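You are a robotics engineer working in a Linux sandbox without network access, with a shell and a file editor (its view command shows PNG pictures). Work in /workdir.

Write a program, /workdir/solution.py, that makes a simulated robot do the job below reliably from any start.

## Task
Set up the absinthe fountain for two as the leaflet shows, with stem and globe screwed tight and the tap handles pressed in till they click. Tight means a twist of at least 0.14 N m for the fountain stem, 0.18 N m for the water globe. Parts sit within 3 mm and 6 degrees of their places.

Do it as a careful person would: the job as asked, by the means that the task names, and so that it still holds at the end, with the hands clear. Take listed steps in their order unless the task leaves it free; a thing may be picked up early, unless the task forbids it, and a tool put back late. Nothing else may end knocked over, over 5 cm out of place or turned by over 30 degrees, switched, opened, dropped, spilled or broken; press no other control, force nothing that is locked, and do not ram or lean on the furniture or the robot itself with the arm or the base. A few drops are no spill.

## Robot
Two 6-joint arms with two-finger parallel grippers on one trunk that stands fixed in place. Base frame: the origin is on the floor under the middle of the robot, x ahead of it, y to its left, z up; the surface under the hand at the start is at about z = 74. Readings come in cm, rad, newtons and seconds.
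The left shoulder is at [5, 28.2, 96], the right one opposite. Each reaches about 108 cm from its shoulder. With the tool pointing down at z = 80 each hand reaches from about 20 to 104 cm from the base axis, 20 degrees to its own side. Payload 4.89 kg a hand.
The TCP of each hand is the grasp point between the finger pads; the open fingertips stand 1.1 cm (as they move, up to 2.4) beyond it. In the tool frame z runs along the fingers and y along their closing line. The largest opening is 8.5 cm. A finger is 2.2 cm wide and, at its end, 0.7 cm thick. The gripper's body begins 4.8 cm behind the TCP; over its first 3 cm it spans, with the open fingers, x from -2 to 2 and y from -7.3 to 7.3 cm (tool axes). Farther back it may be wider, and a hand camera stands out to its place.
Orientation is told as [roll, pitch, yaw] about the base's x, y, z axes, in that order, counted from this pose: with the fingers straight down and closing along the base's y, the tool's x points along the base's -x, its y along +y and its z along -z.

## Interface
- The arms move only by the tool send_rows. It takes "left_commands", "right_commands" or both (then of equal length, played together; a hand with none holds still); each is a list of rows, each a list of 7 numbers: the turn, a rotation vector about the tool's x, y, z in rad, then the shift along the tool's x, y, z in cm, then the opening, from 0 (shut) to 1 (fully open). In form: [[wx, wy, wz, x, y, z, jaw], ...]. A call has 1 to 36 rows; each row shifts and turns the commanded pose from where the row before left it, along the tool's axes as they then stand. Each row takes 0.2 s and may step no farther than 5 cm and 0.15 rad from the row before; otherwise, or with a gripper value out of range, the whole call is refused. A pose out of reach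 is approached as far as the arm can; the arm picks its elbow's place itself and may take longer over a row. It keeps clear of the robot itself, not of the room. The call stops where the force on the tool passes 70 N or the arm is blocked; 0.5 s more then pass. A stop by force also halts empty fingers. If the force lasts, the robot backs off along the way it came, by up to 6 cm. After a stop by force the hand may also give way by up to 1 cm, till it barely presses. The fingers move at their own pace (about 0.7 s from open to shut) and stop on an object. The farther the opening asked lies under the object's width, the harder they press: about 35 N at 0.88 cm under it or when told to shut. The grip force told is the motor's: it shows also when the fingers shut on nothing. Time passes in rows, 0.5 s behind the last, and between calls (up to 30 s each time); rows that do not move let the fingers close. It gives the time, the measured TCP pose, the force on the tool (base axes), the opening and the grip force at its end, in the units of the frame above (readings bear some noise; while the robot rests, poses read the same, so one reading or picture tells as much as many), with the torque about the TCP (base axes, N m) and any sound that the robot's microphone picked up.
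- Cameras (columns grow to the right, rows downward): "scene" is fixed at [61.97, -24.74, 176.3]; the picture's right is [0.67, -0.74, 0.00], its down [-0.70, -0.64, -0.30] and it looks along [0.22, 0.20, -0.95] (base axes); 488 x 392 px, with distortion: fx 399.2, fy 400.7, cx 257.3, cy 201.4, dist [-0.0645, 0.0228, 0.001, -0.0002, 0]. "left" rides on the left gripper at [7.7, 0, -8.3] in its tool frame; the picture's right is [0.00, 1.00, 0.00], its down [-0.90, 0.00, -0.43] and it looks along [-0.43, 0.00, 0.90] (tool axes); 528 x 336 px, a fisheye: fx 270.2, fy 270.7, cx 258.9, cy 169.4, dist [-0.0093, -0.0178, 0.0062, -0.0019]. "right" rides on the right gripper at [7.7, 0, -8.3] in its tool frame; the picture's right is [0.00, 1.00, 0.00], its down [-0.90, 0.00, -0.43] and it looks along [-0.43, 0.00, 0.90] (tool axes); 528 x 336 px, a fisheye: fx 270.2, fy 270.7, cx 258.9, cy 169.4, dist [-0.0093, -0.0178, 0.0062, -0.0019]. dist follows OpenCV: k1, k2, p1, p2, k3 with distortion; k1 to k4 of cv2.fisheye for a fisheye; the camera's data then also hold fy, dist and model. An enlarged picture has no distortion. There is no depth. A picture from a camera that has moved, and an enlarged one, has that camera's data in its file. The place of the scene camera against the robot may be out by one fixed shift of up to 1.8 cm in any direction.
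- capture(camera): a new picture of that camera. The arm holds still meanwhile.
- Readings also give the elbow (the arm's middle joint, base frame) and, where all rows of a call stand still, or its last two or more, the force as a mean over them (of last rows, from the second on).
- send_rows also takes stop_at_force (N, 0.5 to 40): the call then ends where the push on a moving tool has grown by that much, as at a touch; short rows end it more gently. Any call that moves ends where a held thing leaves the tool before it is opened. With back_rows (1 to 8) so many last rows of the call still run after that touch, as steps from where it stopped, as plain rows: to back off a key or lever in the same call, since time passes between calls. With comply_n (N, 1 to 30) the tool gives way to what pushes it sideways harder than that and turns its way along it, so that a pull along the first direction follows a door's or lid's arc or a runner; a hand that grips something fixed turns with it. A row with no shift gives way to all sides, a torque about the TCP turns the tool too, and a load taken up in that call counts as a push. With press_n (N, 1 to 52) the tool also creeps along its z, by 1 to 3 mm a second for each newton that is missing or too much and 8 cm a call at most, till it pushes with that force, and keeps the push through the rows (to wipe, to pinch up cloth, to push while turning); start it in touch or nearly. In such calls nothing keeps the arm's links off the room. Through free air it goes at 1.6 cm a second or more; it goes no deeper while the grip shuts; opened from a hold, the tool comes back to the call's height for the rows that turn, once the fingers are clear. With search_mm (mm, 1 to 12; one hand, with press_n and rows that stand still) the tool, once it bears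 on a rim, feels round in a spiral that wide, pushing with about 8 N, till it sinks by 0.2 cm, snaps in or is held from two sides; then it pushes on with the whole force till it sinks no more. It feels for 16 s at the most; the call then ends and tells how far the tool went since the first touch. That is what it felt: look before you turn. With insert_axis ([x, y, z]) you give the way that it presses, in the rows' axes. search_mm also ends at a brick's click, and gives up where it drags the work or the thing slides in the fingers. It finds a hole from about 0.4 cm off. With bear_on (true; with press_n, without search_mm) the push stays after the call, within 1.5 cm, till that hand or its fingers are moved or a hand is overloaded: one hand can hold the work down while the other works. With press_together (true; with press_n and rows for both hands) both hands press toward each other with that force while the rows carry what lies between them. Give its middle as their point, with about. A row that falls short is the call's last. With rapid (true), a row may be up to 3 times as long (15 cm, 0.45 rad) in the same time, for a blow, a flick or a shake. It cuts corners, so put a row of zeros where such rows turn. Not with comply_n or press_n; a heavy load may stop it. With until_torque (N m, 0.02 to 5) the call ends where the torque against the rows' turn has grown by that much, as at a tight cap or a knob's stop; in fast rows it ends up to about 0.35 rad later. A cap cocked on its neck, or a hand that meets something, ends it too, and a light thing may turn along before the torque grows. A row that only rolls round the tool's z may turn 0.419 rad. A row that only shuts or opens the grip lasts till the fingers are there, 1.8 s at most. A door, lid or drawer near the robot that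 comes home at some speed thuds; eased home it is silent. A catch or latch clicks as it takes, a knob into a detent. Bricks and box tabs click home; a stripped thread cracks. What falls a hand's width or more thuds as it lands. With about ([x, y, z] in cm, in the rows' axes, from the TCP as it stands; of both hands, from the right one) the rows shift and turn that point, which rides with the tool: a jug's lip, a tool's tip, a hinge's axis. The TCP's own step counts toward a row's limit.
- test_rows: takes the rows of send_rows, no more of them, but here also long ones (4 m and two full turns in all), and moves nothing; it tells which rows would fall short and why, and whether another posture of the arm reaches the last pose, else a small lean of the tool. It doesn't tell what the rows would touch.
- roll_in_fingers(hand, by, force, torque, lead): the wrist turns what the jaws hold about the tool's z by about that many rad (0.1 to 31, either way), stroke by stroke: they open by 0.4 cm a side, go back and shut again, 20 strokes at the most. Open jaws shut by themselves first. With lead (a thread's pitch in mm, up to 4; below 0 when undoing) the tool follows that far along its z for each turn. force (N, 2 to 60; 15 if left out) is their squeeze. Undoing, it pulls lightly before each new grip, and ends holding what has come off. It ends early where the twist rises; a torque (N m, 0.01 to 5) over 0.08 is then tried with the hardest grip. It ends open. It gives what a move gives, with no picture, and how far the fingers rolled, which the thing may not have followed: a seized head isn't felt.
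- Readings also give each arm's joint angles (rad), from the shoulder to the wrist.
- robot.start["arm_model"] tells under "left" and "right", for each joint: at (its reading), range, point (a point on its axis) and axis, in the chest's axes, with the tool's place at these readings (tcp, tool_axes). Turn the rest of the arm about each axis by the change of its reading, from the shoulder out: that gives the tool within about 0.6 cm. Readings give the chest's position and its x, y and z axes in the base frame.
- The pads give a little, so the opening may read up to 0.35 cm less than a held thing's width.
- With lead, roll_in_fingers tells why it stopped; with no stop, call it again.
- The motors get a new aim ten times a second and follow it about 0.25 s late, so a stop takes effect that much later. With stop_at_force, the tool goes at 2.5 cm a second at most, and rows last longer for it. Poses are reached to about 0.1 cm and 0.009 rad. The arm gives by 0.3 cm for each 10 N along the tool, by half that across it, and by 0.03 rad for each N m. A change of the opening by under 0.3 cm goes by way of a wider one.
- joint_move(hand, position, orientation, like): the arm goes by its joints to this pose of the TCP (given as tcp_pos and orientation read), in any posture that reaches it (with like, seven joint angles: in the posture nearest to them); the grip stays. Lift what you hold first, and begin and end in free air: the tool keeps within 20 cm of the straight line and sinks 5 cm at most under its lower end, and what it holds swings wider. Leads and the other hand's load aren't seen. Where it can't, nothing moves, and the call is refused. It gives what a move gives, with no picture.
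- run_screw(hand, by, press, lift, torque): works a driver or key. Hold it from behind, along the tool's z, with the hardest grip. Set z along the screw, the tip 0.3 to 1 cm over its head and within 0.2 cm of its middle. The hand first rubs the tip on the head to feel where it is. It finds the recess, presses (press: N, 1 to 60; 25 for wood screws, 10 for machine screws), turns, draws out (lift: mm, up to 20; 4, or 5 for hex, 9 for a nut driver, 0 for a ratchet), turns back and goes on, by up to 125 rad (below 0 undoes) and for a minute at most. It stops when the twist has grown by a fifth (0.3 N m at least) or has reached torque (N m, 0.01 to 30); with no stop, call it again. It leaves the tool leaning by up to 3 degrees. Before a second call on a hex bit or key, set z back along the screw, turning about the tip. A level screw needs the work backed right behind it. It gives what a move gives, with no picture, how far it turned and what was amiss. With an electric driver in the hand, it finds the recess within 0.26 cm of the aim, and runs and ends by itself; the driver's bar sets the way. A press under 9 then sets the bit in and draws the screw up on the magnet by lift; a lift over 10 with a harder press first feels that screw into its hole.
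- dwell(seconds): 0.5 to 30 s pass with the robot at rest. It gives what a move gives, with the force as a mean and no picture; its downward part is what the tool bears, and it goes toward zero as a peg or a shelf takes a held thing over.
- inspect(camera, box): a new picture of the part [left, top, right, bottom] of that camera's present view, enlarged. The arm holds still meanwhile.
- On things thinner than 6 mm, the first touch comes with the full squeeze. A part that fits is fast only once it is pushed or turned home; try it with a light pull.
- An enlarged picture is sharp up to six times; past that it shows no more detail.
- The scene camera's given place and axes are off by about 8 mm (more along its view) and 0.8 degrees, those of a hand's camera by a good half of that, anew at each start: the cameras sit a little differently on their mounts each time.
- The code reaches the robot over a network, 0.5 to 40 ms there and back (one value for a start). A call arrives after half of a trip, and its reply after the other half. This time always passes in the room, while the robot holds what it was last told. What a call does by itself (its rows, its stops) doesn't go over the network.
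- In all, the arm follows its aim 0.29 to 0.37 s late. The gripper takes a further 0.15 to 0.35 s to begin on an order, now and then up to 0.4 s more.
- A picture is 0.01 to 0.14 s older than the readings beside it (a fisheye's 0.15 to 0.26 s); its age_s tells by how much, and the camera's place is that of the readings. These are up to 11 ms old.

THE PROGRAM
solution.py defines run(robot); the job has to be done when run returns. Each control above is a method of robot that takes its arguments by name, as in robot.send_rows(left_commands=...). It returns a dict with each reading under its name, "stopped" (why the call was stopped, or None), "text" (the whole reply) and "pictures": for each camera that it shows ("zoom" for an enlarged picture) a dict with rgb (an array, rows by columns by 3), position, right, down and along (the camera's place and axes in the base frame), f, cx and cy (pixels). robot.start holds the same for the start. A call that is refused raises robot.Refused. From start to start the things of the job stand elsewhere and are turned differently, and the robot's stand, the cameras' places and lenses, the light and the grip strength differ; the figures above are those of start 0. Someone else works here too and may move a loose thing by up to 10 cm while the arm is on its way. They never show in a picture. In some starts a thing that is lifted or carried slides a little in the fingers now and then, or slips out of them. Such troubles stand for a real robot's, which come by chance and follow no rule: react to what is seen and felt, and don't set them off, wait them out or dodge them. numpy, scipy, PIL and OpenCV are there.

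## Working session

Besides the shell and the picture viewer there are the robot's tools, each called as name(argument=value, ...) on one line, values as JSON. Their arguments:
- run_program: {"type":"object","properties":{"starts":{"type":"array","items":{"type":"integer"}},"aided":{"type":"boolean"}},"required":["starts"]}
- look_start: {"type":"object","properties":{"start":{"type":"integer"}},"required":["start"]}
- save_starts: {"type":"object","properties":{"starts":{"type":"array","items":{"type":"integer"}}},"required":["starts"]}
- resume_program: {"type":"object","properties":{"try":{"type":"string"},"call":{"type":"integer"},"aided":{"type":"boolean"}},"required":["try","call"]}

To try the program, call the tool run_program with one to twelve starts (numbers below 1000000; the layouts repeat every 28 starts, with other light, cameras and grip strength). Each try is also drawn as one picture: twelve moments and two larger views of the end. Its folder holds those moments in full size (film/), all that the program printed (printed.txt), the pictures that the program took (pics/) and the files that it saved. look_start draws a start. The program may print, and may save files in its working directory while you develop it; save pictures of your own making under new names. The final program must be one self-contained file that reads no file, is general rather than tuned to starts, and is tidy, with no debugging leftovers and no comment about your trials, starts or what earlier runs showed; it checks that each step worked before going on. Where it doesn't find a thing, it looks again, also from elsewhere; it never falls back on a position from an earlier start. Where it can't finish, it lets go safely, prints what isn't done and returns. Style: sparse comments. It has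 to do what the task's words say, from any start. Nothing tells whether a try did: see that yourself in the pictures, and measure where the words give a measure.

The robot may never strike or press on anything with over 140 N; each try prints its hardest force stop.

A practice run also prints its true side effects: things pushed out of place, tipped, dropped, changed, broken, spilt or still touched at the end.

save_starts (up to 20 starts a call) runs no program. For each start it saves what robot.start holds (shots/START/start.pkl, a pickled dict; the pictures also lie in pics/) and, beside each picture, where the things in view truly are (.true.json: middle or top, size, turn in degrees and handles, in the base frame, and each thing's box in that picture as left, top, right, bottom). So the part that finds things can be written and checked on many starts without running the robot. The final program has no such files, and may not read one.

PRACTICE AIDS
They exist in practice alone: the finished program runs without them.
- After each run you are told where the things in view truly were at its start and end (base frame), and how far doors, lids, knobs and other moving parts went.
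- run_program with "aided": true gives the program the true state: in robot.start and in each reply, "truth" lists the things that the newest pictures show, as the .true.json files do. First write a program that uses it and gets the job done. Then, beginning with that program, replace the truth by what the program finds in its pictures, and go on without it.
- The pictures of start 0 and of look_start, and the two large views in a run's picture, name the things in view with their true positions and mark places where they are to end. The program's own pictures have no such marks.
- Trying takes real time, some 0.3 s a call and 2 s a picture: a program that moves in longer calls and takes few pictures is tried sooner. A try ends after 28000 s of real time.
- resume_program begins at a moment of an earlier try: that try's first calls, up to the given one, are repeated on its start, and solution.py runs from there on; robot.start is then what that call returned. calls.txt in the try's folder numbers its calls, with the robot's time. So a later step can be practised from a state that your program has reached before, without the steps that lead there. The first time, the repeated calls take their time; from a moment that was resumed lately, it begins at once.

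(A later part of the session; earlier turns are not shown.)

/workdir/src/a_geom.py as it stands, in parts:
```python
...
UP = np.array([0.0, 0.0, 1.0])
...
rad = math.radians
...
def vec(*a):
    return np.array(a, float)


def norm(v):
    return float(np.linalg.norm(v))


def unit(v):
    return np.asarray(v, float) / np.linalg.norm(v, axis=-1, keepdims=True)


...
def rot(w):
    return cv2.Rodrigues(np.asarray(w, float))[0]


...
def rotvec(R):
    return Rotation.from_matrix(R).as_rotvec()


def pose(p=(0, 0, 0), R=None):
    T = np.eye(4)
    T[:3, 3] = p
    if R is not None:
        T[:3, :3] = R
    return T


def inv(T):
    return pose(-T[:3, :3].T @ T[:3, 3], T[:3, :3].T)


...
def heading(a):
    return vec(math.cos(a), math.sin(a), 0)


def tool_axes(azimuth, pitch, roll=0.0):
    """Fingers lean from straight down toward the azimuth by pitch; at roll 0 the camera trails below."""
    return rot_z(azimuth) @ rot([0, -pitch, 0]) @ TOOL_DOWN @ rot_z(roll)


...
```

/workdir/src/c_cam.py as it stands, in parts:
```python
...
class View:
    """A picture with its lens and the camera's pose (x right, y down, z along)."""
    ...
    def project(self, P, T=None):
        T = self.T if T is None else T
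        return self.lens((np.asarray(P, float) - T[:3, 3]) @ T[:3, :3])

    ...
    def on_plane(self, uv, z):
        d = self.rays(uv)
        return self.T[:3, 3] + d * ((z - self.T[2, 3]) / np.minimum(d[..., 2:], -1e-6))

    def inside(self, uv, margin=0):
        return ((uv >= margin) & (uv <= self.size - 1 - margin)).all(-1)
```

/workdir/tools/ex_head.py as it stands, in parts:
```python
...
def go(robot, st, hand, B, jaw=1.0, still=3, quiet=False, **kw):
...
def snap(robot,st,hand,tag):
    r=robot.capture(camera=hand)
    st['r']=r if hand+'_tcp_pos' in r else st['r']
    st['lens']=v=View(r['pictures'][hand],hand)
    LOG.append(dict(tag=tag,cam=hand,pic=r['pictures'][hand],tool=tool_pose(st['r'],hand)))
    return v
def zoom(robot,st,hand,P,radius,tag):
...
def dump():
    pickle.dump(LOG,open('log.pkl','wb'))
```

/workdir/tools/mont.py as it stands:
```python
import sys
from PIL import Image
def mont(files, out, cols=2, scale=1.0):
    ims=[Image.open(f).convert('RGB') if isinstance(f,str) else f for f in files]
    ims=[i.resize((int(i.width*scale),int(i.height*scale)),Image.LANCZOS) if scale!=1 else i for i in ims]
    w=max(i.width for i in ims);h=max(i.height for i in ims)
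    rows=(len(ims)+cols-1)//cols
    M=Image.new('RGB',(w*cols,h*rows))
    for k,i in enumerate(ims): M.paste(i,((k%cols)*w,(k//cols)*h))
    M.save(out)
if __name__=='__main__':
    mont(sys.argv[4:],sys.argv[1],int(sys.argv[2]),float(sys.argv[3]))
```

```bash
cd /workdir; ls runs/004_start0 runs/004_start0/pics | grep -v json | tr '\n' ' '; cut -c1-220 runs/004_start0/printed.txt
```

```text
runs/004_start0: calls.txt film film.png log.pkl pics printed.txt solution.py  runs/004_start0/pics: 000_left.png 000_right.png 000_scene.png 005_right.png 006_zoom.png 007_zoom.png 008_zoom.png 009_zoom.png 011_right.png 012_zoom.png 015_right.png 016_zoom.png 018_right.png 019_zoom.png 022_right.png 023_zoom.png 027_right.png 028_zoom.png 029_zoom.png 030_zoom.png 031_zoom.png 033_right.png 034_zoom.png 035_zoom.png 036_zoom.png 037_zoom.png 038_zoom.png 039_zoom.png 043_right.png 044_zoom.png 045_zoom.png 046_zoom.png 048_right.png 049_zoom.png left err [-1.35 -2.05  1.13] [ 0.003 -0.007  0.005] stopped in row 8 (left hand): the arm was blocked (forearm on something outside); the commanded pose is now the measured one 2.0
right err [-0.1   0.05 -0.11] [0. 0. 0.] None 3.9
right err [ 0.16   0.04  -0.173] [ 0.0011 -0.0001  0.0016] None 6.5
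1 leaf [115, 84, 197, 165] (528, 528, 3) {'along': array([ 0.8697, -0.0026, -0.4935]), 'f': 1372.7, 'cx': 847.9, 'cy': 526.5} 5.08 times; it has an f, cx and cy of its own
2 leaf [179, 79, 265, 166] (528, 528, 3) {'along': array([ 0.8697, -0.0026, -0.4935]), 'f': 1524.8, 'cx': 488.1, 'cy': 547.3} 5.64 times; it has an f, cx and cy of its own
3 leaf [246, 78, 333, 166] (528, 528, 3) {'along': array([ 0.8697, -0.0026, -0.4935]), 'f': 1514.1, 'cx': 79.1, 'cy': 547.2} 5.60 times; it has an f, cx and cy of its own
4 leaf [174, 156, 262, 243] (528, 528, 3) {'along': array([ 0.8697, -0.0027, -0.4935]), 'f': 1524.8, 'cx': 509.8, 'cy': 82.3} 5.64 times; it has an f, cx and cy of its own
right err [-0.033 -0.1   -0.005] [ 0.002 -0.    -0.002] None 9.0
6 basez [148, 84, 372, 308] (528, 528, 3) {'along': array([ 4.303e-01, -7.000e-04, -9.027e-01]), 'f': 536.7, 'cx': 260.9, 'cy': 194.4} 1.99 times; it has an f, cx and cy of its own
right err [-0.1   -0.006  0.045] [-0.002  -0.001  -0.0017] None 12.4
8 basez [151, 89, 364, 303] (528, 528, 3) {'along': array([ 0.0725,  0.425 , -0.9022]), 'f': 573.4, 'cx': 267.7, 'cy': 191.6} 2.12 times; it has an f, cx and cy of its own
OUT OF RANGE [0.46  nan  nan  nan 1.57 1.68]
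right err [ 0.26  -0.101  0.131] [ 0.0009 -0.0021  0.0013] None 15.4
10 basez [153, 92, 365, 304] (528, 528, 3) {'along': array([ 0.7544,  0.4346, -0.4918]), 'f': 575.9, 'cx': 263.5, 'cy': 186.2} 2.13 times; it has an f, cx and cy of its own
OUT OF RANGE [ 0.25   nan   nan   nan  1.57 -2.54]
right err [ 0.19   0.209 -0.137] [-0.0015  0.0035 -0.0019] None 20.1
12 basez [151, 90, 363, 302] (528, 528, 3) {'along': array([ 0.3787, -0.2576, -0.8889]), 'f': 577.5, 'cx': 269.1, 'cy': 191.4} 2.14 times; it has an f, cx and cy of its own
right err [ 0.02 -0.01  0.  ] [0.    0.    0.004] None 24.1
right err [-0.035  0.13  -0.163] [ 0.0006  0.0014 -0.0064] None 26.6
14 hub [231, 182, 284, 236] (528, 528, 3) {'along': array([ 0.9422,  0.0023, -0.3349]), 'f': 1969.7, 'cx': 274.5, 'cy': -30.7} 7.29 times; it has an f, cx and cy of its own
15 lid [211, 159, 266, 214] (528, 528, 3) {'along': array([ 0.9422,  0.0023, -0.3349]), 'f': 1969.7, 'cx': 415.9, 'cy': 136.4} 7.29 times; it has an f, cx and cy of its own
16 glass [82, 134, 198, 249] (528, 528, 3) {'along': array([ 0.9422,  0.0023, -0.335 ]), 'f': 914.4, 'cx': 737.9, 'cy': 169.3} 3.38 times; it has an f, cx and cy of its own
17 basket [245, 198, 279, 232] (528, 528, 3) {'along': array([ 0.9422,  0.0024, -0.335 ]), 'f': 1969.7, 'cx': 241.0, 'cy': -73.3} 7.29 times; it has an f, cx and cy of its own
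right err [-0.135 -0.058  0.093] [0.     0.0004 0.002 ] None 28.5
19 bar [144, 66, 352, 275] (528, 528, 3) {'along': array([ 0.9187,  0.2095, -0.3346]), 'f': 603.4, 'cx': 294.4, 'cy': 260.7} 2.23 times; it has an f, cx and cy of its own
20 barend [256, 123, 350, 217] (528, 528, 3) {'along': array([ 0.9188,  0.2095, -0.3346]), 'f': 1442.9, 'cx': 15.4, 'cy': 260.6} 5.34 times; it has an f, cx and cy of its own
21 handle [195, 180, 236, 221] (528, 528, 3) {'along': array([ 0.9188,  0.2095, -0.3346]), 'f': 1969.7, 'cx': 588.4, 'cy': 31.3} 7.29 times; it has an f, cx and cy of its own
22 stem [248, 186, 393, 330] (528, 528, 3) {'along': array([ 0.9188,  0.2095, -0.3346]), 'f': 753.3, 'cx': 41.1, 'cy': -46.5} 2.79 times; it has an f, cx and cy of its own
23 stemtop [295, 276, 347, 328] (528, 528, 3) {'along': array([ 0.9188,  0.2095, -0.3346]), 'f': 1880.0, 'cx': -236.0, 'cy': -788.0} 6.96 times; it has an f, cx and cy of its own
24 stembot [293, 191, 345, 243] (528, 528, 3) {'along': array([ 0.9188,  0.2095, -0.3346]), 'f': 1969.7, 'cx': -195.9, 'cy': -100.5} 7.29 times; it has an f, cx and cy of its own
right err [ 0.1  -0.08  0.27] [-0.004 -0.     0.005] None 31.3
right err [ 0.06 -0.11 -0.12] [ 0.005 -0.002 -0.004] None 33.6
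26 bar [163, 25, 364, 226] (528, 528, 3) {'along': array([ 0.4321, -0.0031, -0.9019]), 'f': 601.0, 'cx': 250.2, 'cy': 386.8} 2.22 times; it has an f, cx and cy of its own
27 barend [280, 79, 352, 151] (528, 528, 3) {'along': array([ 0.4321, -0.0031, -0.9019]), 'f': 1780.2, 'cx': -139.4, 'cy': 648.2} 6.59 times; it has an f, cx and cy of its own
28 barmid [236, 98, 291, 153] (528, 528, 3) {'along': array([ 0.4321, -0.0031, -0.9019]), 'f': 1969.7, 'cx': 228.9, 'cy': 590.8} 7.29 times; it has an f, cx and cy of its own
right err [0.18 0.19 0.37] [-0.005 -0.002  0.003] None 37.0
30 spoons [174, 38, 328, 192] (528, 528, 3) {'along': array([ 0.4321,  0.0032, -0.9018]), 'f': 820.7, 'cx': 292.9, 'cy': 454.5} 3.04 times; it has an f, cx and cy of its own
```

```bash
cd /workdir; cat > tools/sheet.py <<'EOF'
import sys,pickle,numpy as np
from PIL import Image,ImageDraw
sys.path.insert(0,'/workdir/tools')
from mont import mont
# sheet.py RUN OUT COLS SCALE idx...
L=pickle.load(open(f'/workdir/runs/{sys.argv[1]}/log.pkl','rb'))
ims=[]
for i in sys.argv[5:]:
    e=L[int(i)]; a=e['pic']['rgb']
    if e['pic']['down'][2]>0: a=a[::-1,::-1]
    im=Image.fromarray(np.ascontiguousarray(a)); ImageDraw.Draw(im).text((3,3),f"{i} {e['tag']}",fill=(255,0,255)); ims.append(im)
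mont(ims,sys.argv[2],int(sys.argv[3]),float(sys.argv[4]))
EOF
python3 tools/sheet.py 004_start0 view/a.png 2 1.2 1 2 3 4; python3 tools/sheet.py 004_start0 view/b.png 3 1 14 15 16 17 20 21 22 23 24;  python3 tools/sheet.py 004_start0 view/c.png 3 1 19 26 27 28 30 10
```

```text
(no output)
```

View /workdir/view/a.png

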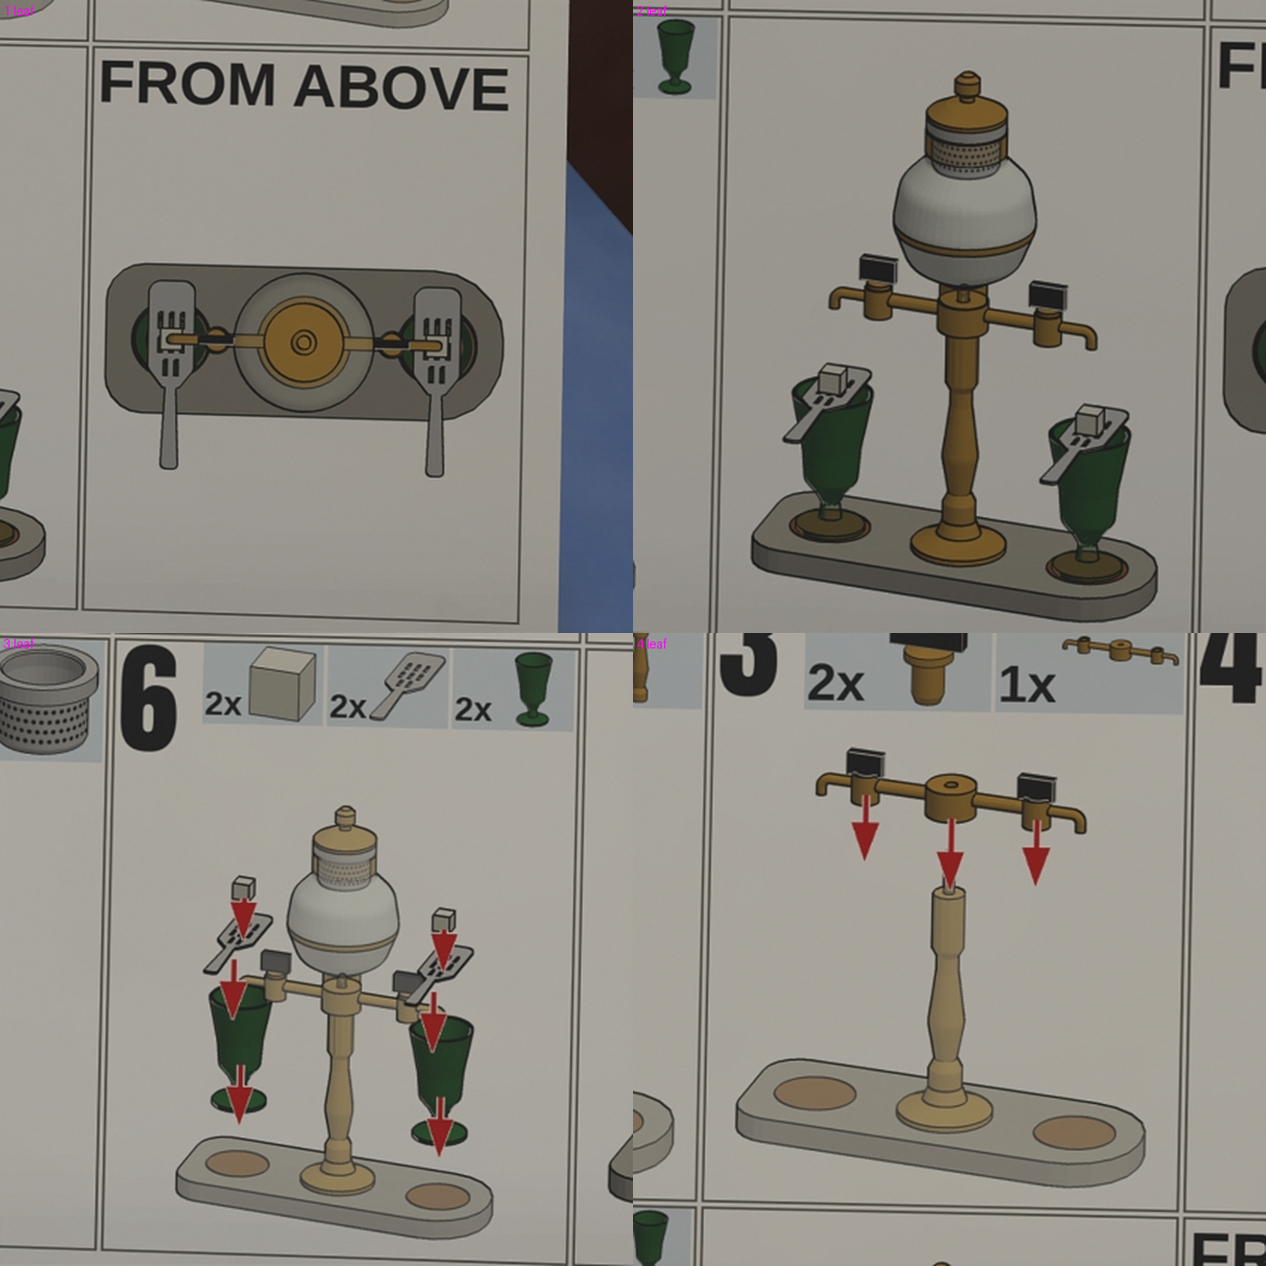

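View /workdir/view/b.png

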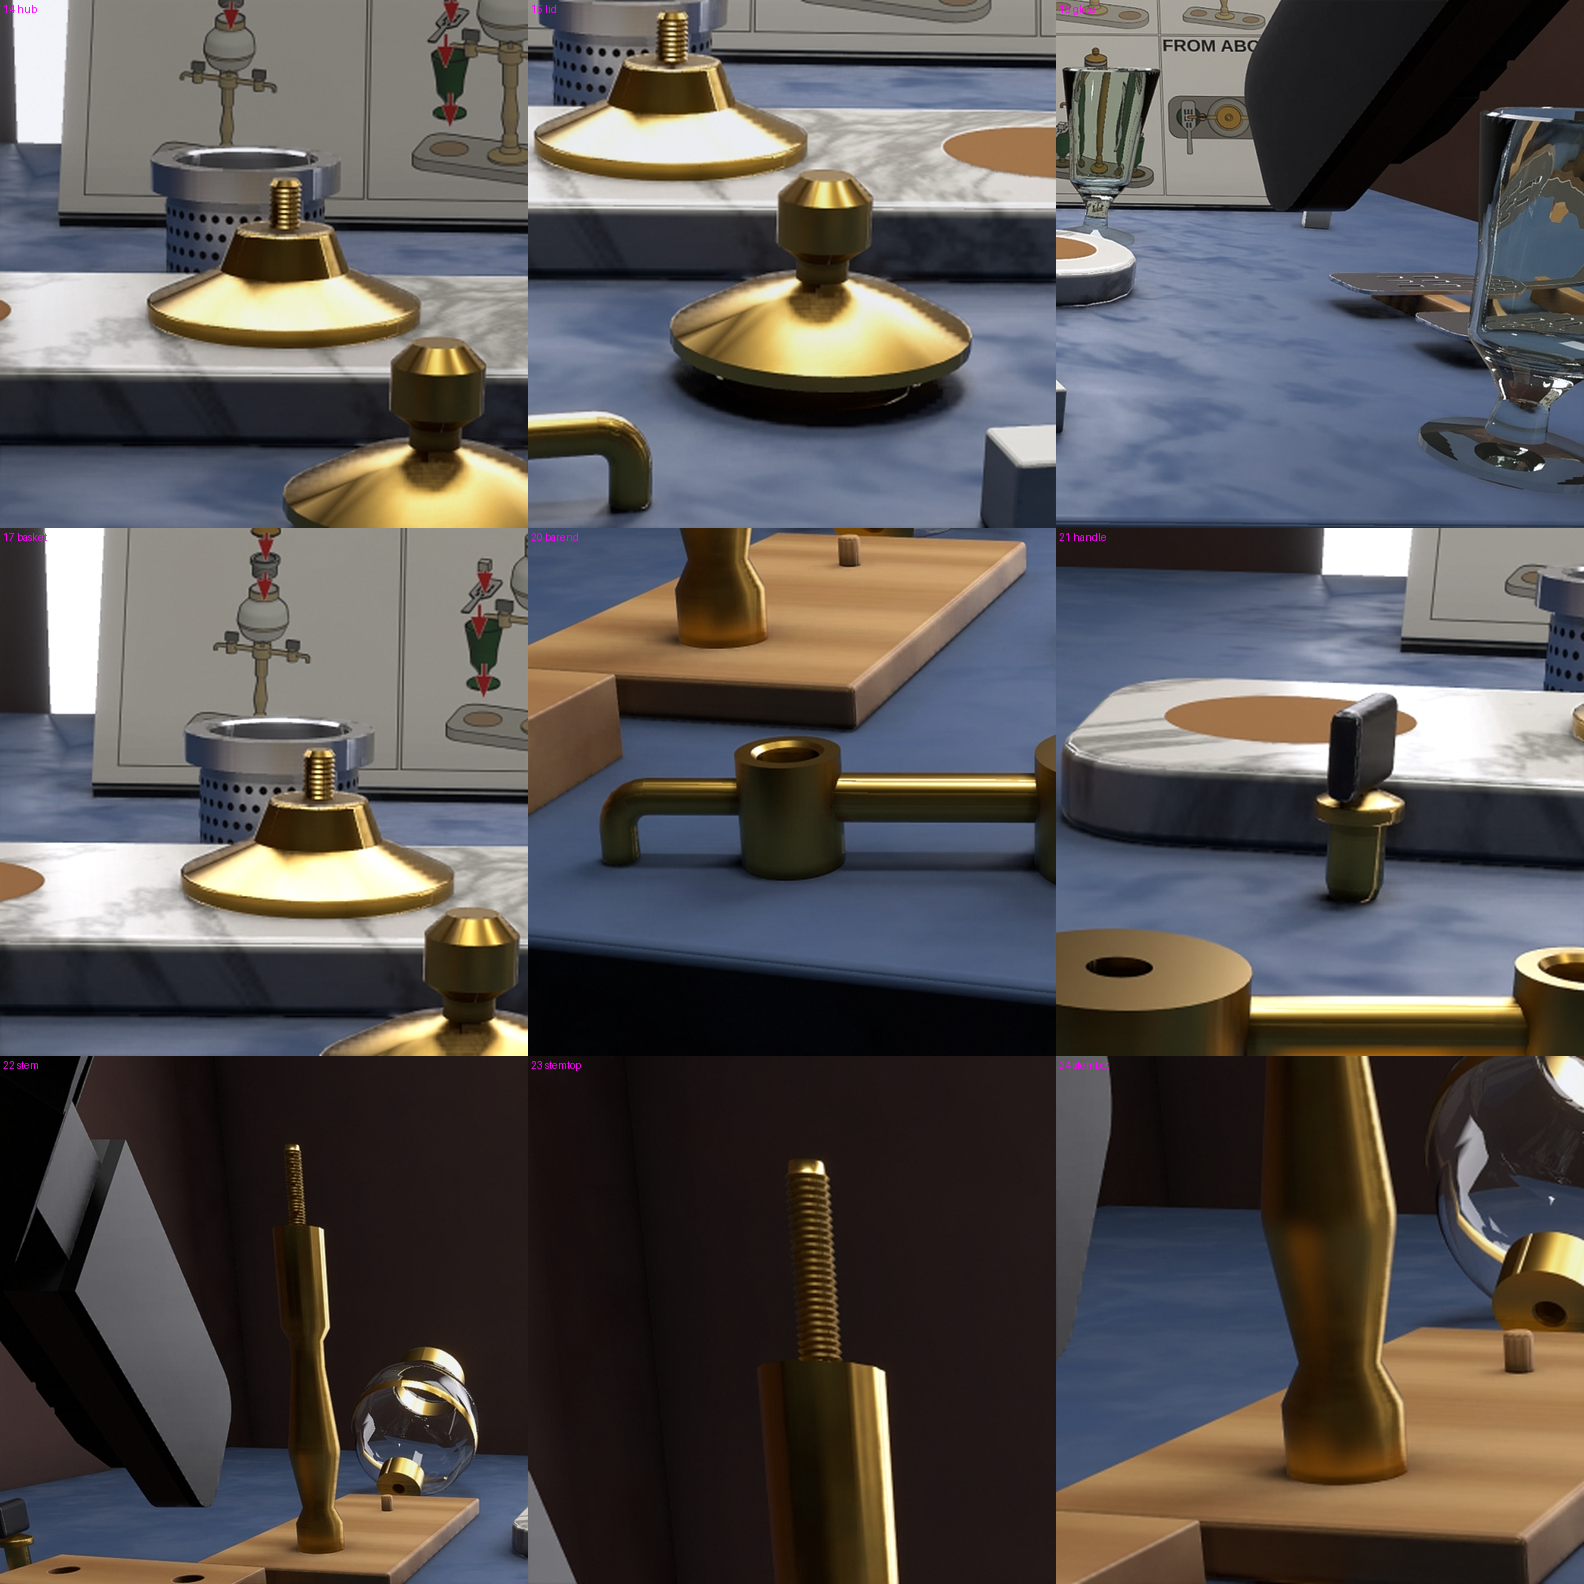

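View /workdir/view/c.png

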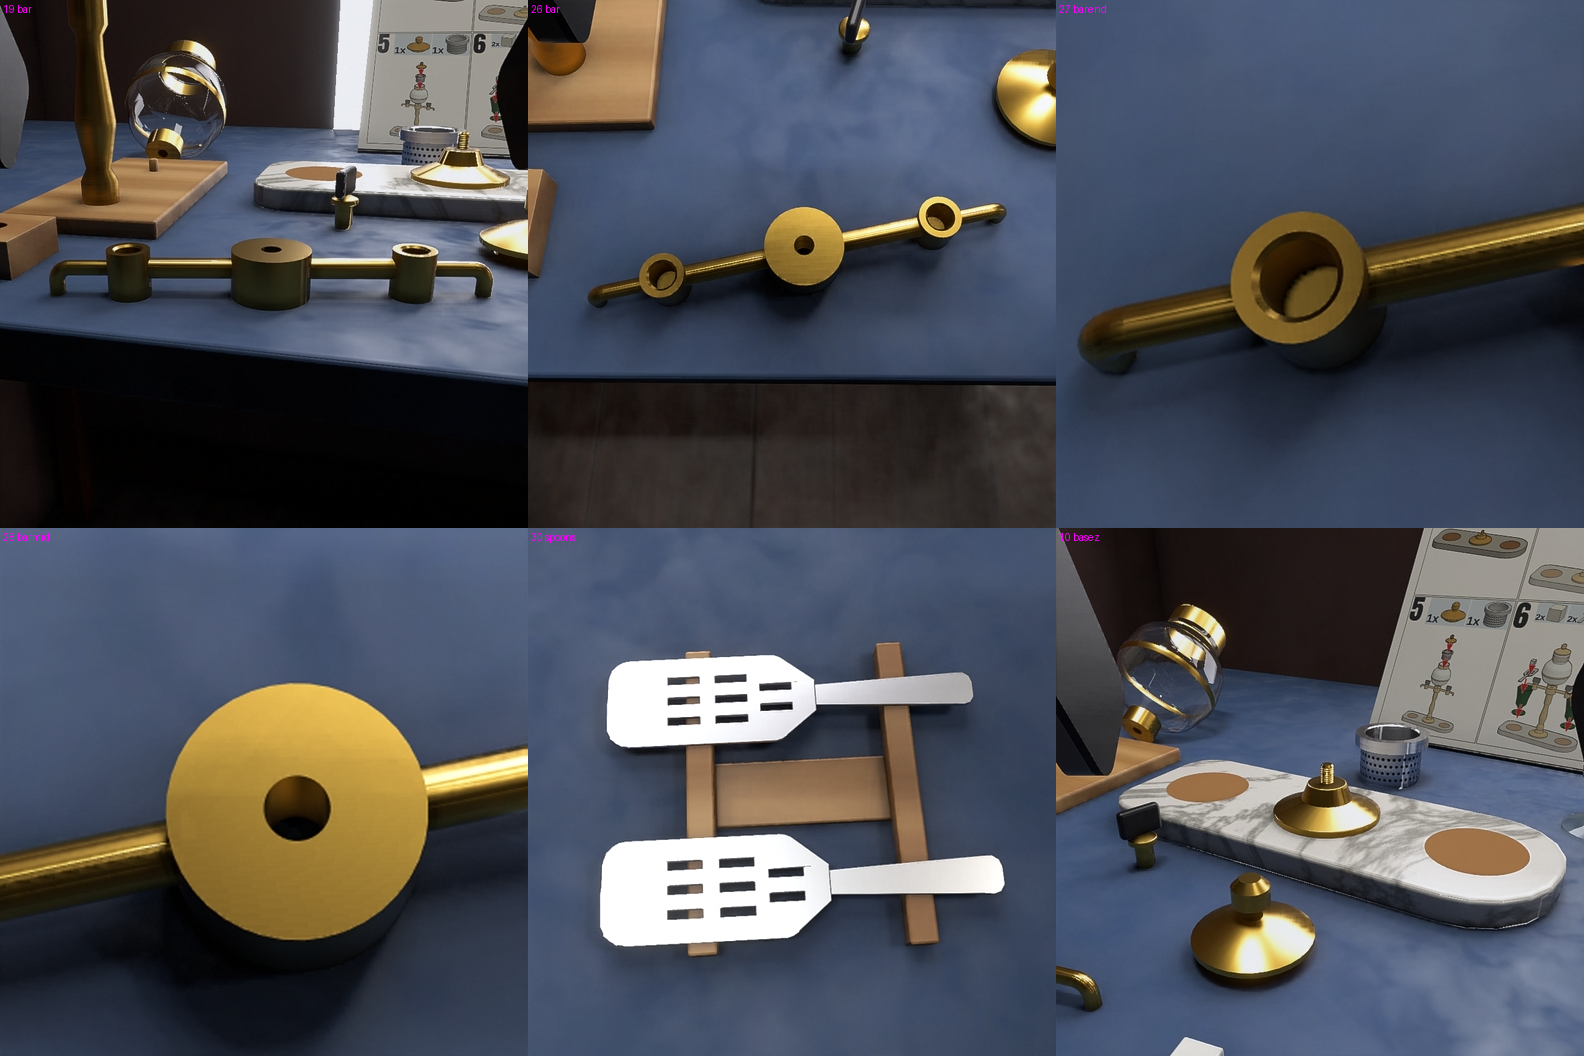

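```bash
cd /workdir
cat > /tmp/explore.py <<'EOF'
def run(robot):
    st={'r':robot.start}
    h='right'
    go(robot,st,'left',pose((55,25,110),tool_axes(0,0)))
    go(robot,st,h,pose((55,-20,112),tool_axes(0,0)))
    go(robot,st,h,pose((50,-10,112),tool_axes(rad(80),rad(60))))
    v=snap(robot,st,h,'left')
    zoom(robot,st,h,(52,25,119),14,'grip')
    go(robot,st,'left',pose((55,25,110),tool_axes(rad(90),0)),jaw=0)
    v=snap(robot,st,h,'left')
    zoom(robot,st,h,(55,25,119),14,'grip')
    go(robot,st,h,pose((50,-10,125),tool_axes(rad(60),rad(75))))
    v=snap(robot,st,h,'left')
    go(robot,st,h,pose((60,-20,120),tool_axes(rad(0),rad(70))))
    v=snap(robot,st,h,'front')
    go(robot,st,h,pose((50,-40,120),tool_axes(rad(-50),rad(60))))
    v=snap(robot,st,h,'right')
    for k in range(4):
        r=robot.dwell(seconds=0.5); print(r['time'],r['right_tcp_pos'],r['right_orientation'])
    dump()
EOF
cat src/a_geom.py src/b_kin.py src/c_cam.py tools/ex_head.py /tmp/explore.py > solution.py
```

```text
(no output)
```

run_program(starts=[0])

```text
start 0: the program ran to its end; ended at 24 s after 18 calls; force stops 0; side effects: none; picture: runs/005_start0/film.png
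truly, at the start (base frame, cm): fountain base middle [83.0, -2.0, 76.6], turned -90.0 degrees; tap crossbar middle [62.5, 8.3, 75.1], turned 103.0 degrees; ice basket middle [95.4, -0.9, 75.9], turned -173.0 degrees; fountain lid middle [71.1, -4.8, 76.0], turned -88.0 degrees; absinthe glass middle [93.4, -17.3, 79.3], turned 88.0 degrees; slotted spoon middle [71.4, -32.5, 75.3], turned -87.0 degrees; sugar cube middle [98.2, -33.9, 74.8], turned 70.0 degrees; absinthe glass middle [62.3, -15.8, 79.3], turned -172.0 degrees; slotted spoon middle [78.2, -32.2, 75.3], turned -87.0 degrees; sugar cube middle [63.5, -7.7, 74.8], turned -81.0 degrees; fountain stem middle [73.1, 21.3, 84.3], turned 2.0 degrees; tap handle middle [74.6, 5.7, 75.9], turned -15.0 degrees; tap handle middle [68.8, 36.3, 75.9], turned 16.0 degrees; water globe middle [97.1, 23.8, 79.3], turned 93.0 degrees; drying block middle [63.8, 26.0, 75.0], turned -90.0 degrees; spoon rest middle [74.8, -32.6, 74.6], turned -87.0 degrees
truly, at the end (base frame, cm): fountain base middle [83.0, -2.0, 76.6], turned -90.0 degrees; tap crossbar middle [62.5, 8.3, 75.1], turned 103.0 degrees; ice basket middle [95.4, -0.9, 75.9], turned -173.0 degrees; fountain lid middle [71.1, -4.8, 76.0], turned -88.0 degrees; absinthe glass middle [93.4, -17.3, 79.3], turned 88.0 degrees; slotted spoon middle [71.4, -32.5, 75.3], turned -87.0 degrees; sugar cube middle [98.2, -33.9, 74.8], turned 70.0 degrees; absinthe glass middle [62.3, -15.8, 79.3], turned -172.0 degrees; slotted spoon middle [78.2, -32.2, 75.3], turned -87.0 degrees; sugar cube middle [63.5, -7.7, 74.8], turned -81.0 degrees; fountain stem middle [73.1, 21.3, 84.3], turned 2.0 degrees; tap handle middle [74.6, 5.7, 75.9], turned -15.0 degrees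; tap handle middle [68.8, 36.3, 75.9], turned 16.0 degrees; water globe middle [97.1, 23.8, 79.3], turned 93.0 degrees; drying block middle [63.8, 26.0, 75.0], turned -90.0 degrees; back bar lamp switch rocker middle [67.0, 58.5, 119.3], turned to 7.0 degrees (shut -7.0, open 7.0)
truly, parts that move: back bar lamp switch rocker turns from -7 (shut) to 7 (open) degrees: 7 at the start, 7 to 7 on the way, 7 at the end
left err [-0.08  0.07  0.12] [0. 0. 0.] None 1.9
right err [-0.08  0.02 -0.11] [0. 0. 0.] None 4.0
right err [ 0.039  0.024 -0.088] [0.0023 0.0002 0.0036] None 7.8
1 grip [202, 165, 363, 325] (528, 528, 3) {'along': array([ 0.1777,  0.9809, -0.0794]), 'f': 739.8, 'cx': 181.2, 'cy': 12.5} 2.74 times; it has an f, cx and cy of its own
left err [ 0.08  0.08 -0.14] [-0.002   0.     -0.0002] None 11.6
3 grip [186, 165, 345, 324] (528, 528, 3) {'along': array([ 0.1778,  0.9808, -0.0795]), 'f': 762.4, 'cx': 240.2, 'cy': 12.6} 2.82 times; it has an f, cx and cy of its own
right err [0.076 0.139 0.104] [-0.0026 -0.004  -0.0012] None 13.8
right err [ 0.062 -0.1   -0.052] [ 0.0004 -0.0033 -0.0024] None 16.7
right err [-0.284  0.021  0.112] [ 0.001   0.0012 -0.0063] None 19.4
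20.5 [50.17, -40.17, 120.18] [-0.012, -1.046, -0.859]
21.5 [50.17, -40.17, 120.18] [-0.012, -1.046, -0.859]
22.5 [50.17, -40.17, 120.18] [-0.012, -1.046, -0.859]
23.6 [50.17, -40.17, 120.18] [-0.012, -1.046, -0.859]
```

```bash
cd /workdir; python3 tools/sheet.py 005_start0 view/a.png 3 1 0 4 5 6 1 3
```

```text
(no output)
```

View /workdir/view/a.png

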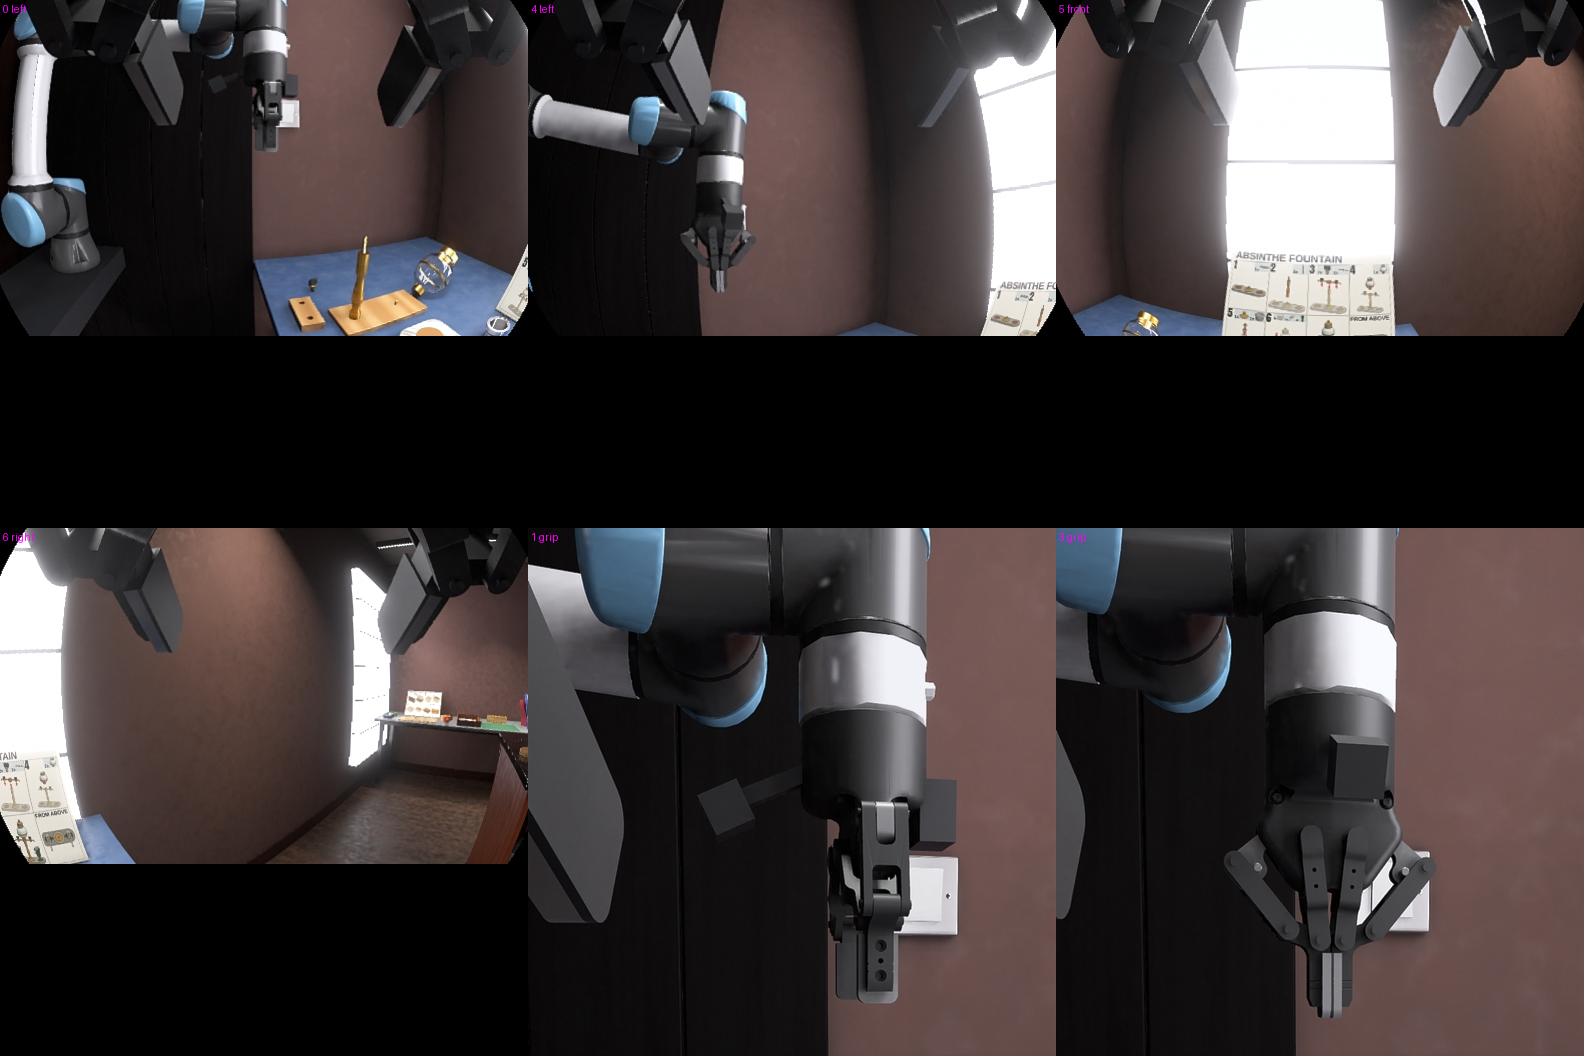

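```bash
cd /workdir
cat > tools/dev.py <<'EOF'
import pickle,sys,glob,json
from PIL import Image,ImageDraw
sys.path.insert(0,'/workdir/tools')
from mont import mont
for _f in sorted(glob.glob('/workdir/src/*.py')): exec(compile(open(_f).read(),_f,'exec'))
np.set_printoptions(precision=3,suppress=True,linewidth=160)
def loadlog(run):
    L=pickle.load(open(f'/workdir/runs/{run}/log.pkl','rb'))
    return [View(e['pic'],e['cam'],e['tool']) for e in L]
def rectify(v,origin,ex,ey,xr,yr,res,grid=1.0):
    xs=np.arange(xr[0],xr[1],res); ys=np.arange(yr[1],yr[0],-res)
    P=np.array(origin)+xs[None,:,None]*np.array(ex)+ys[:,None,None]*np.array(ey)
    uv=v.project(P).astype(np.float32)
    im=Image.fromarray(cv2.remap(v.rgb,uv[...,0],uv[...,1],cv2.INTER_CUBIC))
    d=ImageDraw.Draw(im,'RGBA')
    if grid:
        for x in np.arange(math.ceil(xr[0]/grid)*grid,xr[1],grid):
            px=(x-xr[0])/res; d.line([px,0,px,im.height],fill=(255,0,255,70)); d.text((px+2,2),f'{x:g}',fill=(255,0,0))
        for y in np.arange(math.ceil(yr[0]/grid)*grid,yr[1],grid):
            py=(yr[1]-y)/res; d.line([0,py,im.width,py],fill=(255,0,255,70)); d.text((2,py-10),f'{y:g}',fill=(255,0,0))
    return im
def side(v,foot,xr,yr,res,grid=0.5):
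    d=np.array(foot)-v.T[:3,3]; d[2]=0; d=unit(d)
    return rectify(v,foot,np.cross(d,UP),UP,xr,yr,res,grid)
EOF
cat > /tmp/cal.py <<'EOF'
exec(open('/workdir/tools/dev.py').read())
V=loadlog('004_start0')
for i in (0,5,7,9,11,13,18): print(i,(inv(V[i].tool)@V[i].told)[:3,3],rotvec((inv(V[i].tool)@V[i].told)[:3,:3]))
obs=[]
for i in (5,6,7,8,9,10,11,12,13,18,19,25,29):
    v=V[i]; a=v.rgb.astype(float); c=(a[...,0]-a[...,2])
    for s in (-1,1):
        C=vec(83,-2-s*9.6,75.8)
        uv=v.project(C)
        if not v.inside(uv,5): continue
        col=a[int(uv[1]),int(uv[0])]
        m=(np.abs(a-col).max(2)<30).astype(np.uint8)
        n,lab=cv2.connectedComponents(m); m=lab==lab[int(uv[1]),int(uv[0])]
        ys,xs=np.nonzero(m); c0=v.on_plane(np.c_[xs,ys],75.8)
        if not (4.5<np.ptp(c0[:,0])<7.5 and 4.5<np.ptp(c0[:,1])<6.5): print('skip',i,s); continue
        cen=vec(xs.mean(),ys.mean()); pts=[]
        for t in np.linspace(0,2*np.pi,60,endpoint=False):
            r=np.arange(0,150,0.1); p=cen+r[:,None]*vec(np.cos(t),np.sin(t))
            pr=ndimage.map_coordinates(a[...,2],[p[:,1],p[:,0]],order=1,mode='nearest')
            k=np.argmax(pr>col[2]+25)
            if k<10 or k+40>len(pr) or not v.inside(p[k],4): continue
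            hi=pr[k+15:k+30].mean(); kk=np.argmax(pr>(col[2]+hi)/2); pts.append(p[kk])
        obs.append((i,s,np.array(pts)))
def res(x,f=True):
    out=[]
    for i,s,p in obs:
        v=V[i]; v.T=v.told@pose(x[:3],rot(x[3:6]))
        P=v.on_plane(p,x[9]); C=vec(x[6],x[7],x[9])+s*x[10]*heading(x[8])
        out.append(np.linalg.norm(P-C,axis=1)-x[11])
    return np.concatenate(out) if f else out
r=optimize.least_squares(res,[0,0,0,0,0,0,83,-2,-np.pi/2,75.8,9.6,2.8],loss='soft_l1',f_scale=0.02)
print(r.x.round(4).tolist(),np.degrees(r.x[8]))
for (i,s,p),e in zip(obs,res(r.x,False)): print(i,s,len(p),round(np.median(e),3),round(e.std(),3))
np.save('/tmp/cal004.npy',r.x)
EOF
python3 /tmp/cal.py
```

```text
0 [ 7.735 -0.062 -8.409] [-0.347 -0.349  1.543]
5 [ 7.77  -0.091 -8.36 ] [-0.349 -0.349  1.542]
7 [ 7.786  0.067 -8.318] [-0.349 -0.349  1.542]
9 [ 7.75   0.003 -8.41 ] [-0.348 -0.348  1.542]
11 [ 7.642 -0.046 -8.378] [-0.349 -0.35   1.542]
13 [ 7.705 -0.056 -8.404] [-0.349 -0.349  1.542]
18 [ 7.753 -0.046 -8.411] [-0.347 -0.35   1.543]
skip 13 -1
skip 13 1
skip 18 -1
skip 19 -1
skip 25 1
[0.6034, 0.3344, 1.1167, -0.0023, -0.0006, -0.0012, 82.9294, -2.0703, -1.5731, 75.8259, 9.7205, 2.8739] -90.12986907890864
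5 -1 60 0.001 0.06
5 1 60 -0.011 0.049
6 -1 60 0.032 0.029
6 1 60 0.028 0.035
7 -1 60 -0.002 0.045
7 1 60 -0.01 0.049
8 -1 60 0.035 0.064
8 1 60 0.023 0.036
9 -1 60 -0.052 0.104
9 1 60 -0.063 0.097
10 -1 60 0.034 0.157
10 1 60 0.016 0.054
11 -1 60 -0.004 0.041
11 1 60 -0.0 0.039
12 -1 60 0.017 0.043
12 1 60 0.027 0.065
18 1 60 -0.348 0.342
25 -1 60 -0.024 0.046
29 -1 60 0.001 0.052
29 1 60 0.0 0.025
```

```bash
cd /workdir; cat >> /tmp/cal.py <<'EOF'
print('----')
obs=[o for o in obs if o[0]!=18 or o[1]!=1]
M0=pose((7.7,0,-8.35),rot([-0.3487,-0.3492,1.5424]))
f0=[v.f.copy() for v in V]
def res2(x,mode,f=True):
    out=[]
    for i,s,p in obs:
        v=V[i]; v.T=(v.told if mode[0] else v.tool@M0)@pose(x[:3],rot(x[3:6]))
        v.f=f0[i]*(1+x[12]*mode[1])
        P=v.on_plane(p,x[9]); C=vec(x[6],x[7],x[9])+s*x[10]*heading(x[8])
        out.append(np.linalg.norm(P-C,axis=1)-x[11]-(x[13] if v.model else 0))
    return np.concatenate(out) if f else out
for mode in [(1,0),(0,0),(1,1),(0,1)]:
    r=optimize.least_squares(res2,[0,0,0,0,0,0,83,-2,-np.pi/2,75.8,9.6,2.8,0,0],loss='soft_l1',f_scale=0.02,args=(mode,))
    print(mode,r.x.round(4).tolist(),np.abs(r.fun).mean())
    out=[]
    for (i,s,p),e in zip(obs,res2(r.x,mode,False)):
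        P=V[i].on_plane(p,r.x[9]); C=vec(*r.x[6:8],r.x[9])+s*r.x[10]*heading(r.x[8]); d=unit(P-C)[:,:2]
        A=np.c_[d,np.ones(len(d))]; c=np.linalg.lstsq(A,e,rcond=None)[0]; out.append(f'{i}:{c.round(2)}/{(e-A@c).std():.3f}')
    if mode[1]==0: print(' '.join(out))
EOF
python3 /tmp/cal.py | sed -n '/----/,$p'
```

```text
----
(1, 0) [0.6174, 0.4583, 1.1052, 0.0012, -0.0011, -0.0001, 82.9308, -2.0763, -1.5732, 75.8362, 9.7122, 2.8969, -0.0009, -0.0373] 0.0481689215040016
5:[-0.05 -0.05  0.  ]/0.019 5:[-0.05 -0.06 -0.  ]/0.026 6:[0.04 0.02 0.  ]/0.007 6:[ 0.03 -0.    0.  ]/0.005 7:[ 0.04 -0.06  0.  ]/0.033 7:[ 0.04 -0.05  0.01]/0.019 8:[-0.02  0.05  0.  ]/0.009 8:[-0.03  0.04  0.  ]/0.006 9:[-0.11 -0.11 -0.09]/0.064 9:[-0.11 -0.05 -0.07]/0.048 10:[0.04 0.12 0.01]/0.033 10:[ 0.01  0.07 -0.01]/0.009 11:[-0.04  0.06  0.01]/0.024 11:[-0.03  0.09  0.01]/0.019 12:[ 0.02 -0.03  0.  ]/0.005 12:[ 0.02 -0.04 -0.  ]/0.007 25:[ 0.    0.01 -0.02]/0.033 29:[-0.01 -0.01  0.01]/0.033 29:[0.01 0.   0.01]/0.021
(0, 0) [0.6224, 0.4891, 1.0312, 0.0016, -0.0007, -0.0015, 83.0059, -1.9918, -1.5717, 75.8812, 9.7242, 2.902, 0.0372, -0.0382] 0.045436949831120926
5:[-0.06 -0.05 -0.  ]/0.019 5:[-0.05 -0.05 -0.01]/0.026 6:[ 0.03  0.03 -0.  ]/0.007 6:[0.03 0.01 0.  ]/0.005 7:[ 0.04 -0.04  0.  ]/0.033 7:[ 0.03 -0.04  0.01]/0.019 8:[-0.02  0.06  0.  ]/0.009 8:[-0.04  0.04  0.  ]/0.006 9:[-0.09 -0.16 -0.08]/0.063 9:[-0.09 -0.09 -0.07]/0.048 10:[0.05 0.06 0.01]/0.033 10:[ 0.02  0.01 -0.  ]/0.008 11:[-0.03  0.04  0.01]/0.024 11:[-0.02  0.07  0.  ]/0.020 12:[ 0.03 -0.04 -0.  ]/0.005 12:[ 0.02 -0.04 -0.  ]/0.008 25:[-0.01  0.02 -0.03]/0.033 29:[-0.   -0.01  0.01]/0.033 29:[0.   0.01 0.01]/0.021
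(1, 1) [0.7196, 0.4678, 1.2578, 0.0015, -0.0039, -0.0001, 82.9323, -2.0759, -1.5736, 75.8323, 9.715, 2.8981, -0.0042, -0.0368] 0.047970785124905595
(0, 1) [0.7197, 0.498, 1.1734, 0.0019, -0.0033, -0.0014, 83.0064, -1.991, -1.5721, 75.8799, 9.7267, 2.9029, -0.0039, -0.0376] 0.045172204233224836
```

```bash
cd /workdir; cat >> /tmp/cal.py <<'EOF'
print('====')
c0=[v.c.copy() for v in V]
def res3(x,mode,f=True):
    for v,c in zip(V,c0): v.c=c+(x[14:16] if v.model else -0.5)
    return res2(x,mode,f)
for mode in [(1,0),(0,0),(0,1)]:
    r=optimize.least_squares(res3,[0,0,0,0,0,0,83,-2,-np.pi/2,75.8,9.6,2.8,0,0,0,0],loss='soft_l1',f_scale=0.02,args=(mode,))
    print(mode,r.x.round(4).tolist(),np.abs(r.fun).mean())
    out=[]
    for (i,s,p),e in zip(obs,res3(r.x,mode,False)):
        P=V[i].on_plane(p,r.x[9]); C=vec(*r.x[6:8],r.x[9])+s*r.x[10]*heading(r.x[8]); d=unit(P-C)[:,:2]
        A=np.c_[d,np.ones(len(d))]; c=np.linalg.lstsq(A,e,rcond=None)[0]; out.append(f'{i}:{c.round(2)}/{(e-A@c).std():.3f}')
    if mode[1]==0: print(' '.join(out))
    if mode==(0,0): np.save('/tmp/cal004.npy',r.x)
EOF
python3 /tmp/cal.py | sed -n '/====/,$p'
```

```text
====
(1, 0) [0.6373, 0.3987, 1.1771, 0.0012, -0.0034, -0.0017, 82.9327, -2.0741, -1.5722, 75.8248, 9.7035, 2.8922, 2.2399, -0.0357, -0.7172, -0.7425] 0.02579913622235312
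5:[-0.02 -0.02  0.  ]/0.019 5:[ 0.01 -0.03 -0.  ]/0.026 6:[-0.01 -0.02 -0.  ]/0.007 6:[ 0.01 -0.02  0.01]/0.005 7:[0.   0.01 0.01]/0.034 7:[ 0.01 -0.01  0.01]/0.018 8:[ 0. -0.  0.]/0.010 8:[-0.01  0.01  0.  ]/0.005 9:[-0.03 -0.   -0.07]/0.063 9:[-0.04  0.02 -0.06]/0.047 10:[-0.01  0.02  0.  ]/0.033 10:[-0.02  0.04 -0.01]/0.008 11:[-0.01  0.    0.01]/0.023 11:[0.02 0.   0.01]/0.019 12:[ 0. -0. -0.]/0.005 12:[ 0.    0.01 -0.  ]/0.007 25:[ 0.06  0.08 -0.02]/0.032 29:[ 0.   -0.01  0.02]/0.034 29:[ 0.01 -0.    0.01]/0.020
(0, 0) [0.6313, 0.4303, 1.112, 0.0018, -0.0027, -0.0027, 83.0115, -1.9918, -1.571, 75.8558, 9.7156, 2.8967, -0.4424, -0.0367, -0.6493, -0.7055] 0.02539978286321099
5:[-0.03 -0.02  0.  ]/0.019 5:[-0.01 -0.02 -0.  ]/0.026 6:[-0.02 -0.02 -0.  ]/0.007 6:[ 0.   -0.01  0.01]/0.005 7:[0.01 0.03 0.01]/0.034 7:[0.01 0.   0.01]/0.018 8:[-0.    0.01  0.  ]/0.009 8:[-0.03  0.02  0.  ]/0.006 9:[ 0.   -0.05 -0.06]/0.062 9:[-0.01 -0.03 -0.05]/0.047 10:[ 0.01 -0.02  0.01]/0.033 10:[ 0.   -0.01 -0.  ]/0.008 11:[-0.01 -0.01  0.01]/0.023 11:[0.01 0.01 0.01]/0.019 12:[ 0.01 -0.01 -0.  ]/0.005 12:[ 0.01  0.01 -0.  ]/0.007 25:[ 0.04  0.07 -0.02]/0.032 29:[ 0.01 -0.    0.02]/0.034 29:[ 0.01 -0.    0.01]/0.020
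(0, 1) [0.5345, 0.4285, 0.9622, 0.0017, -0.0001, -0.0029, 83.0103, -1.9926, -1.5704, 75.8586, 9.7149, 2.8964, 0.0041, -0.0377, -0.663, -0.7196] 0.024818339981768116
```

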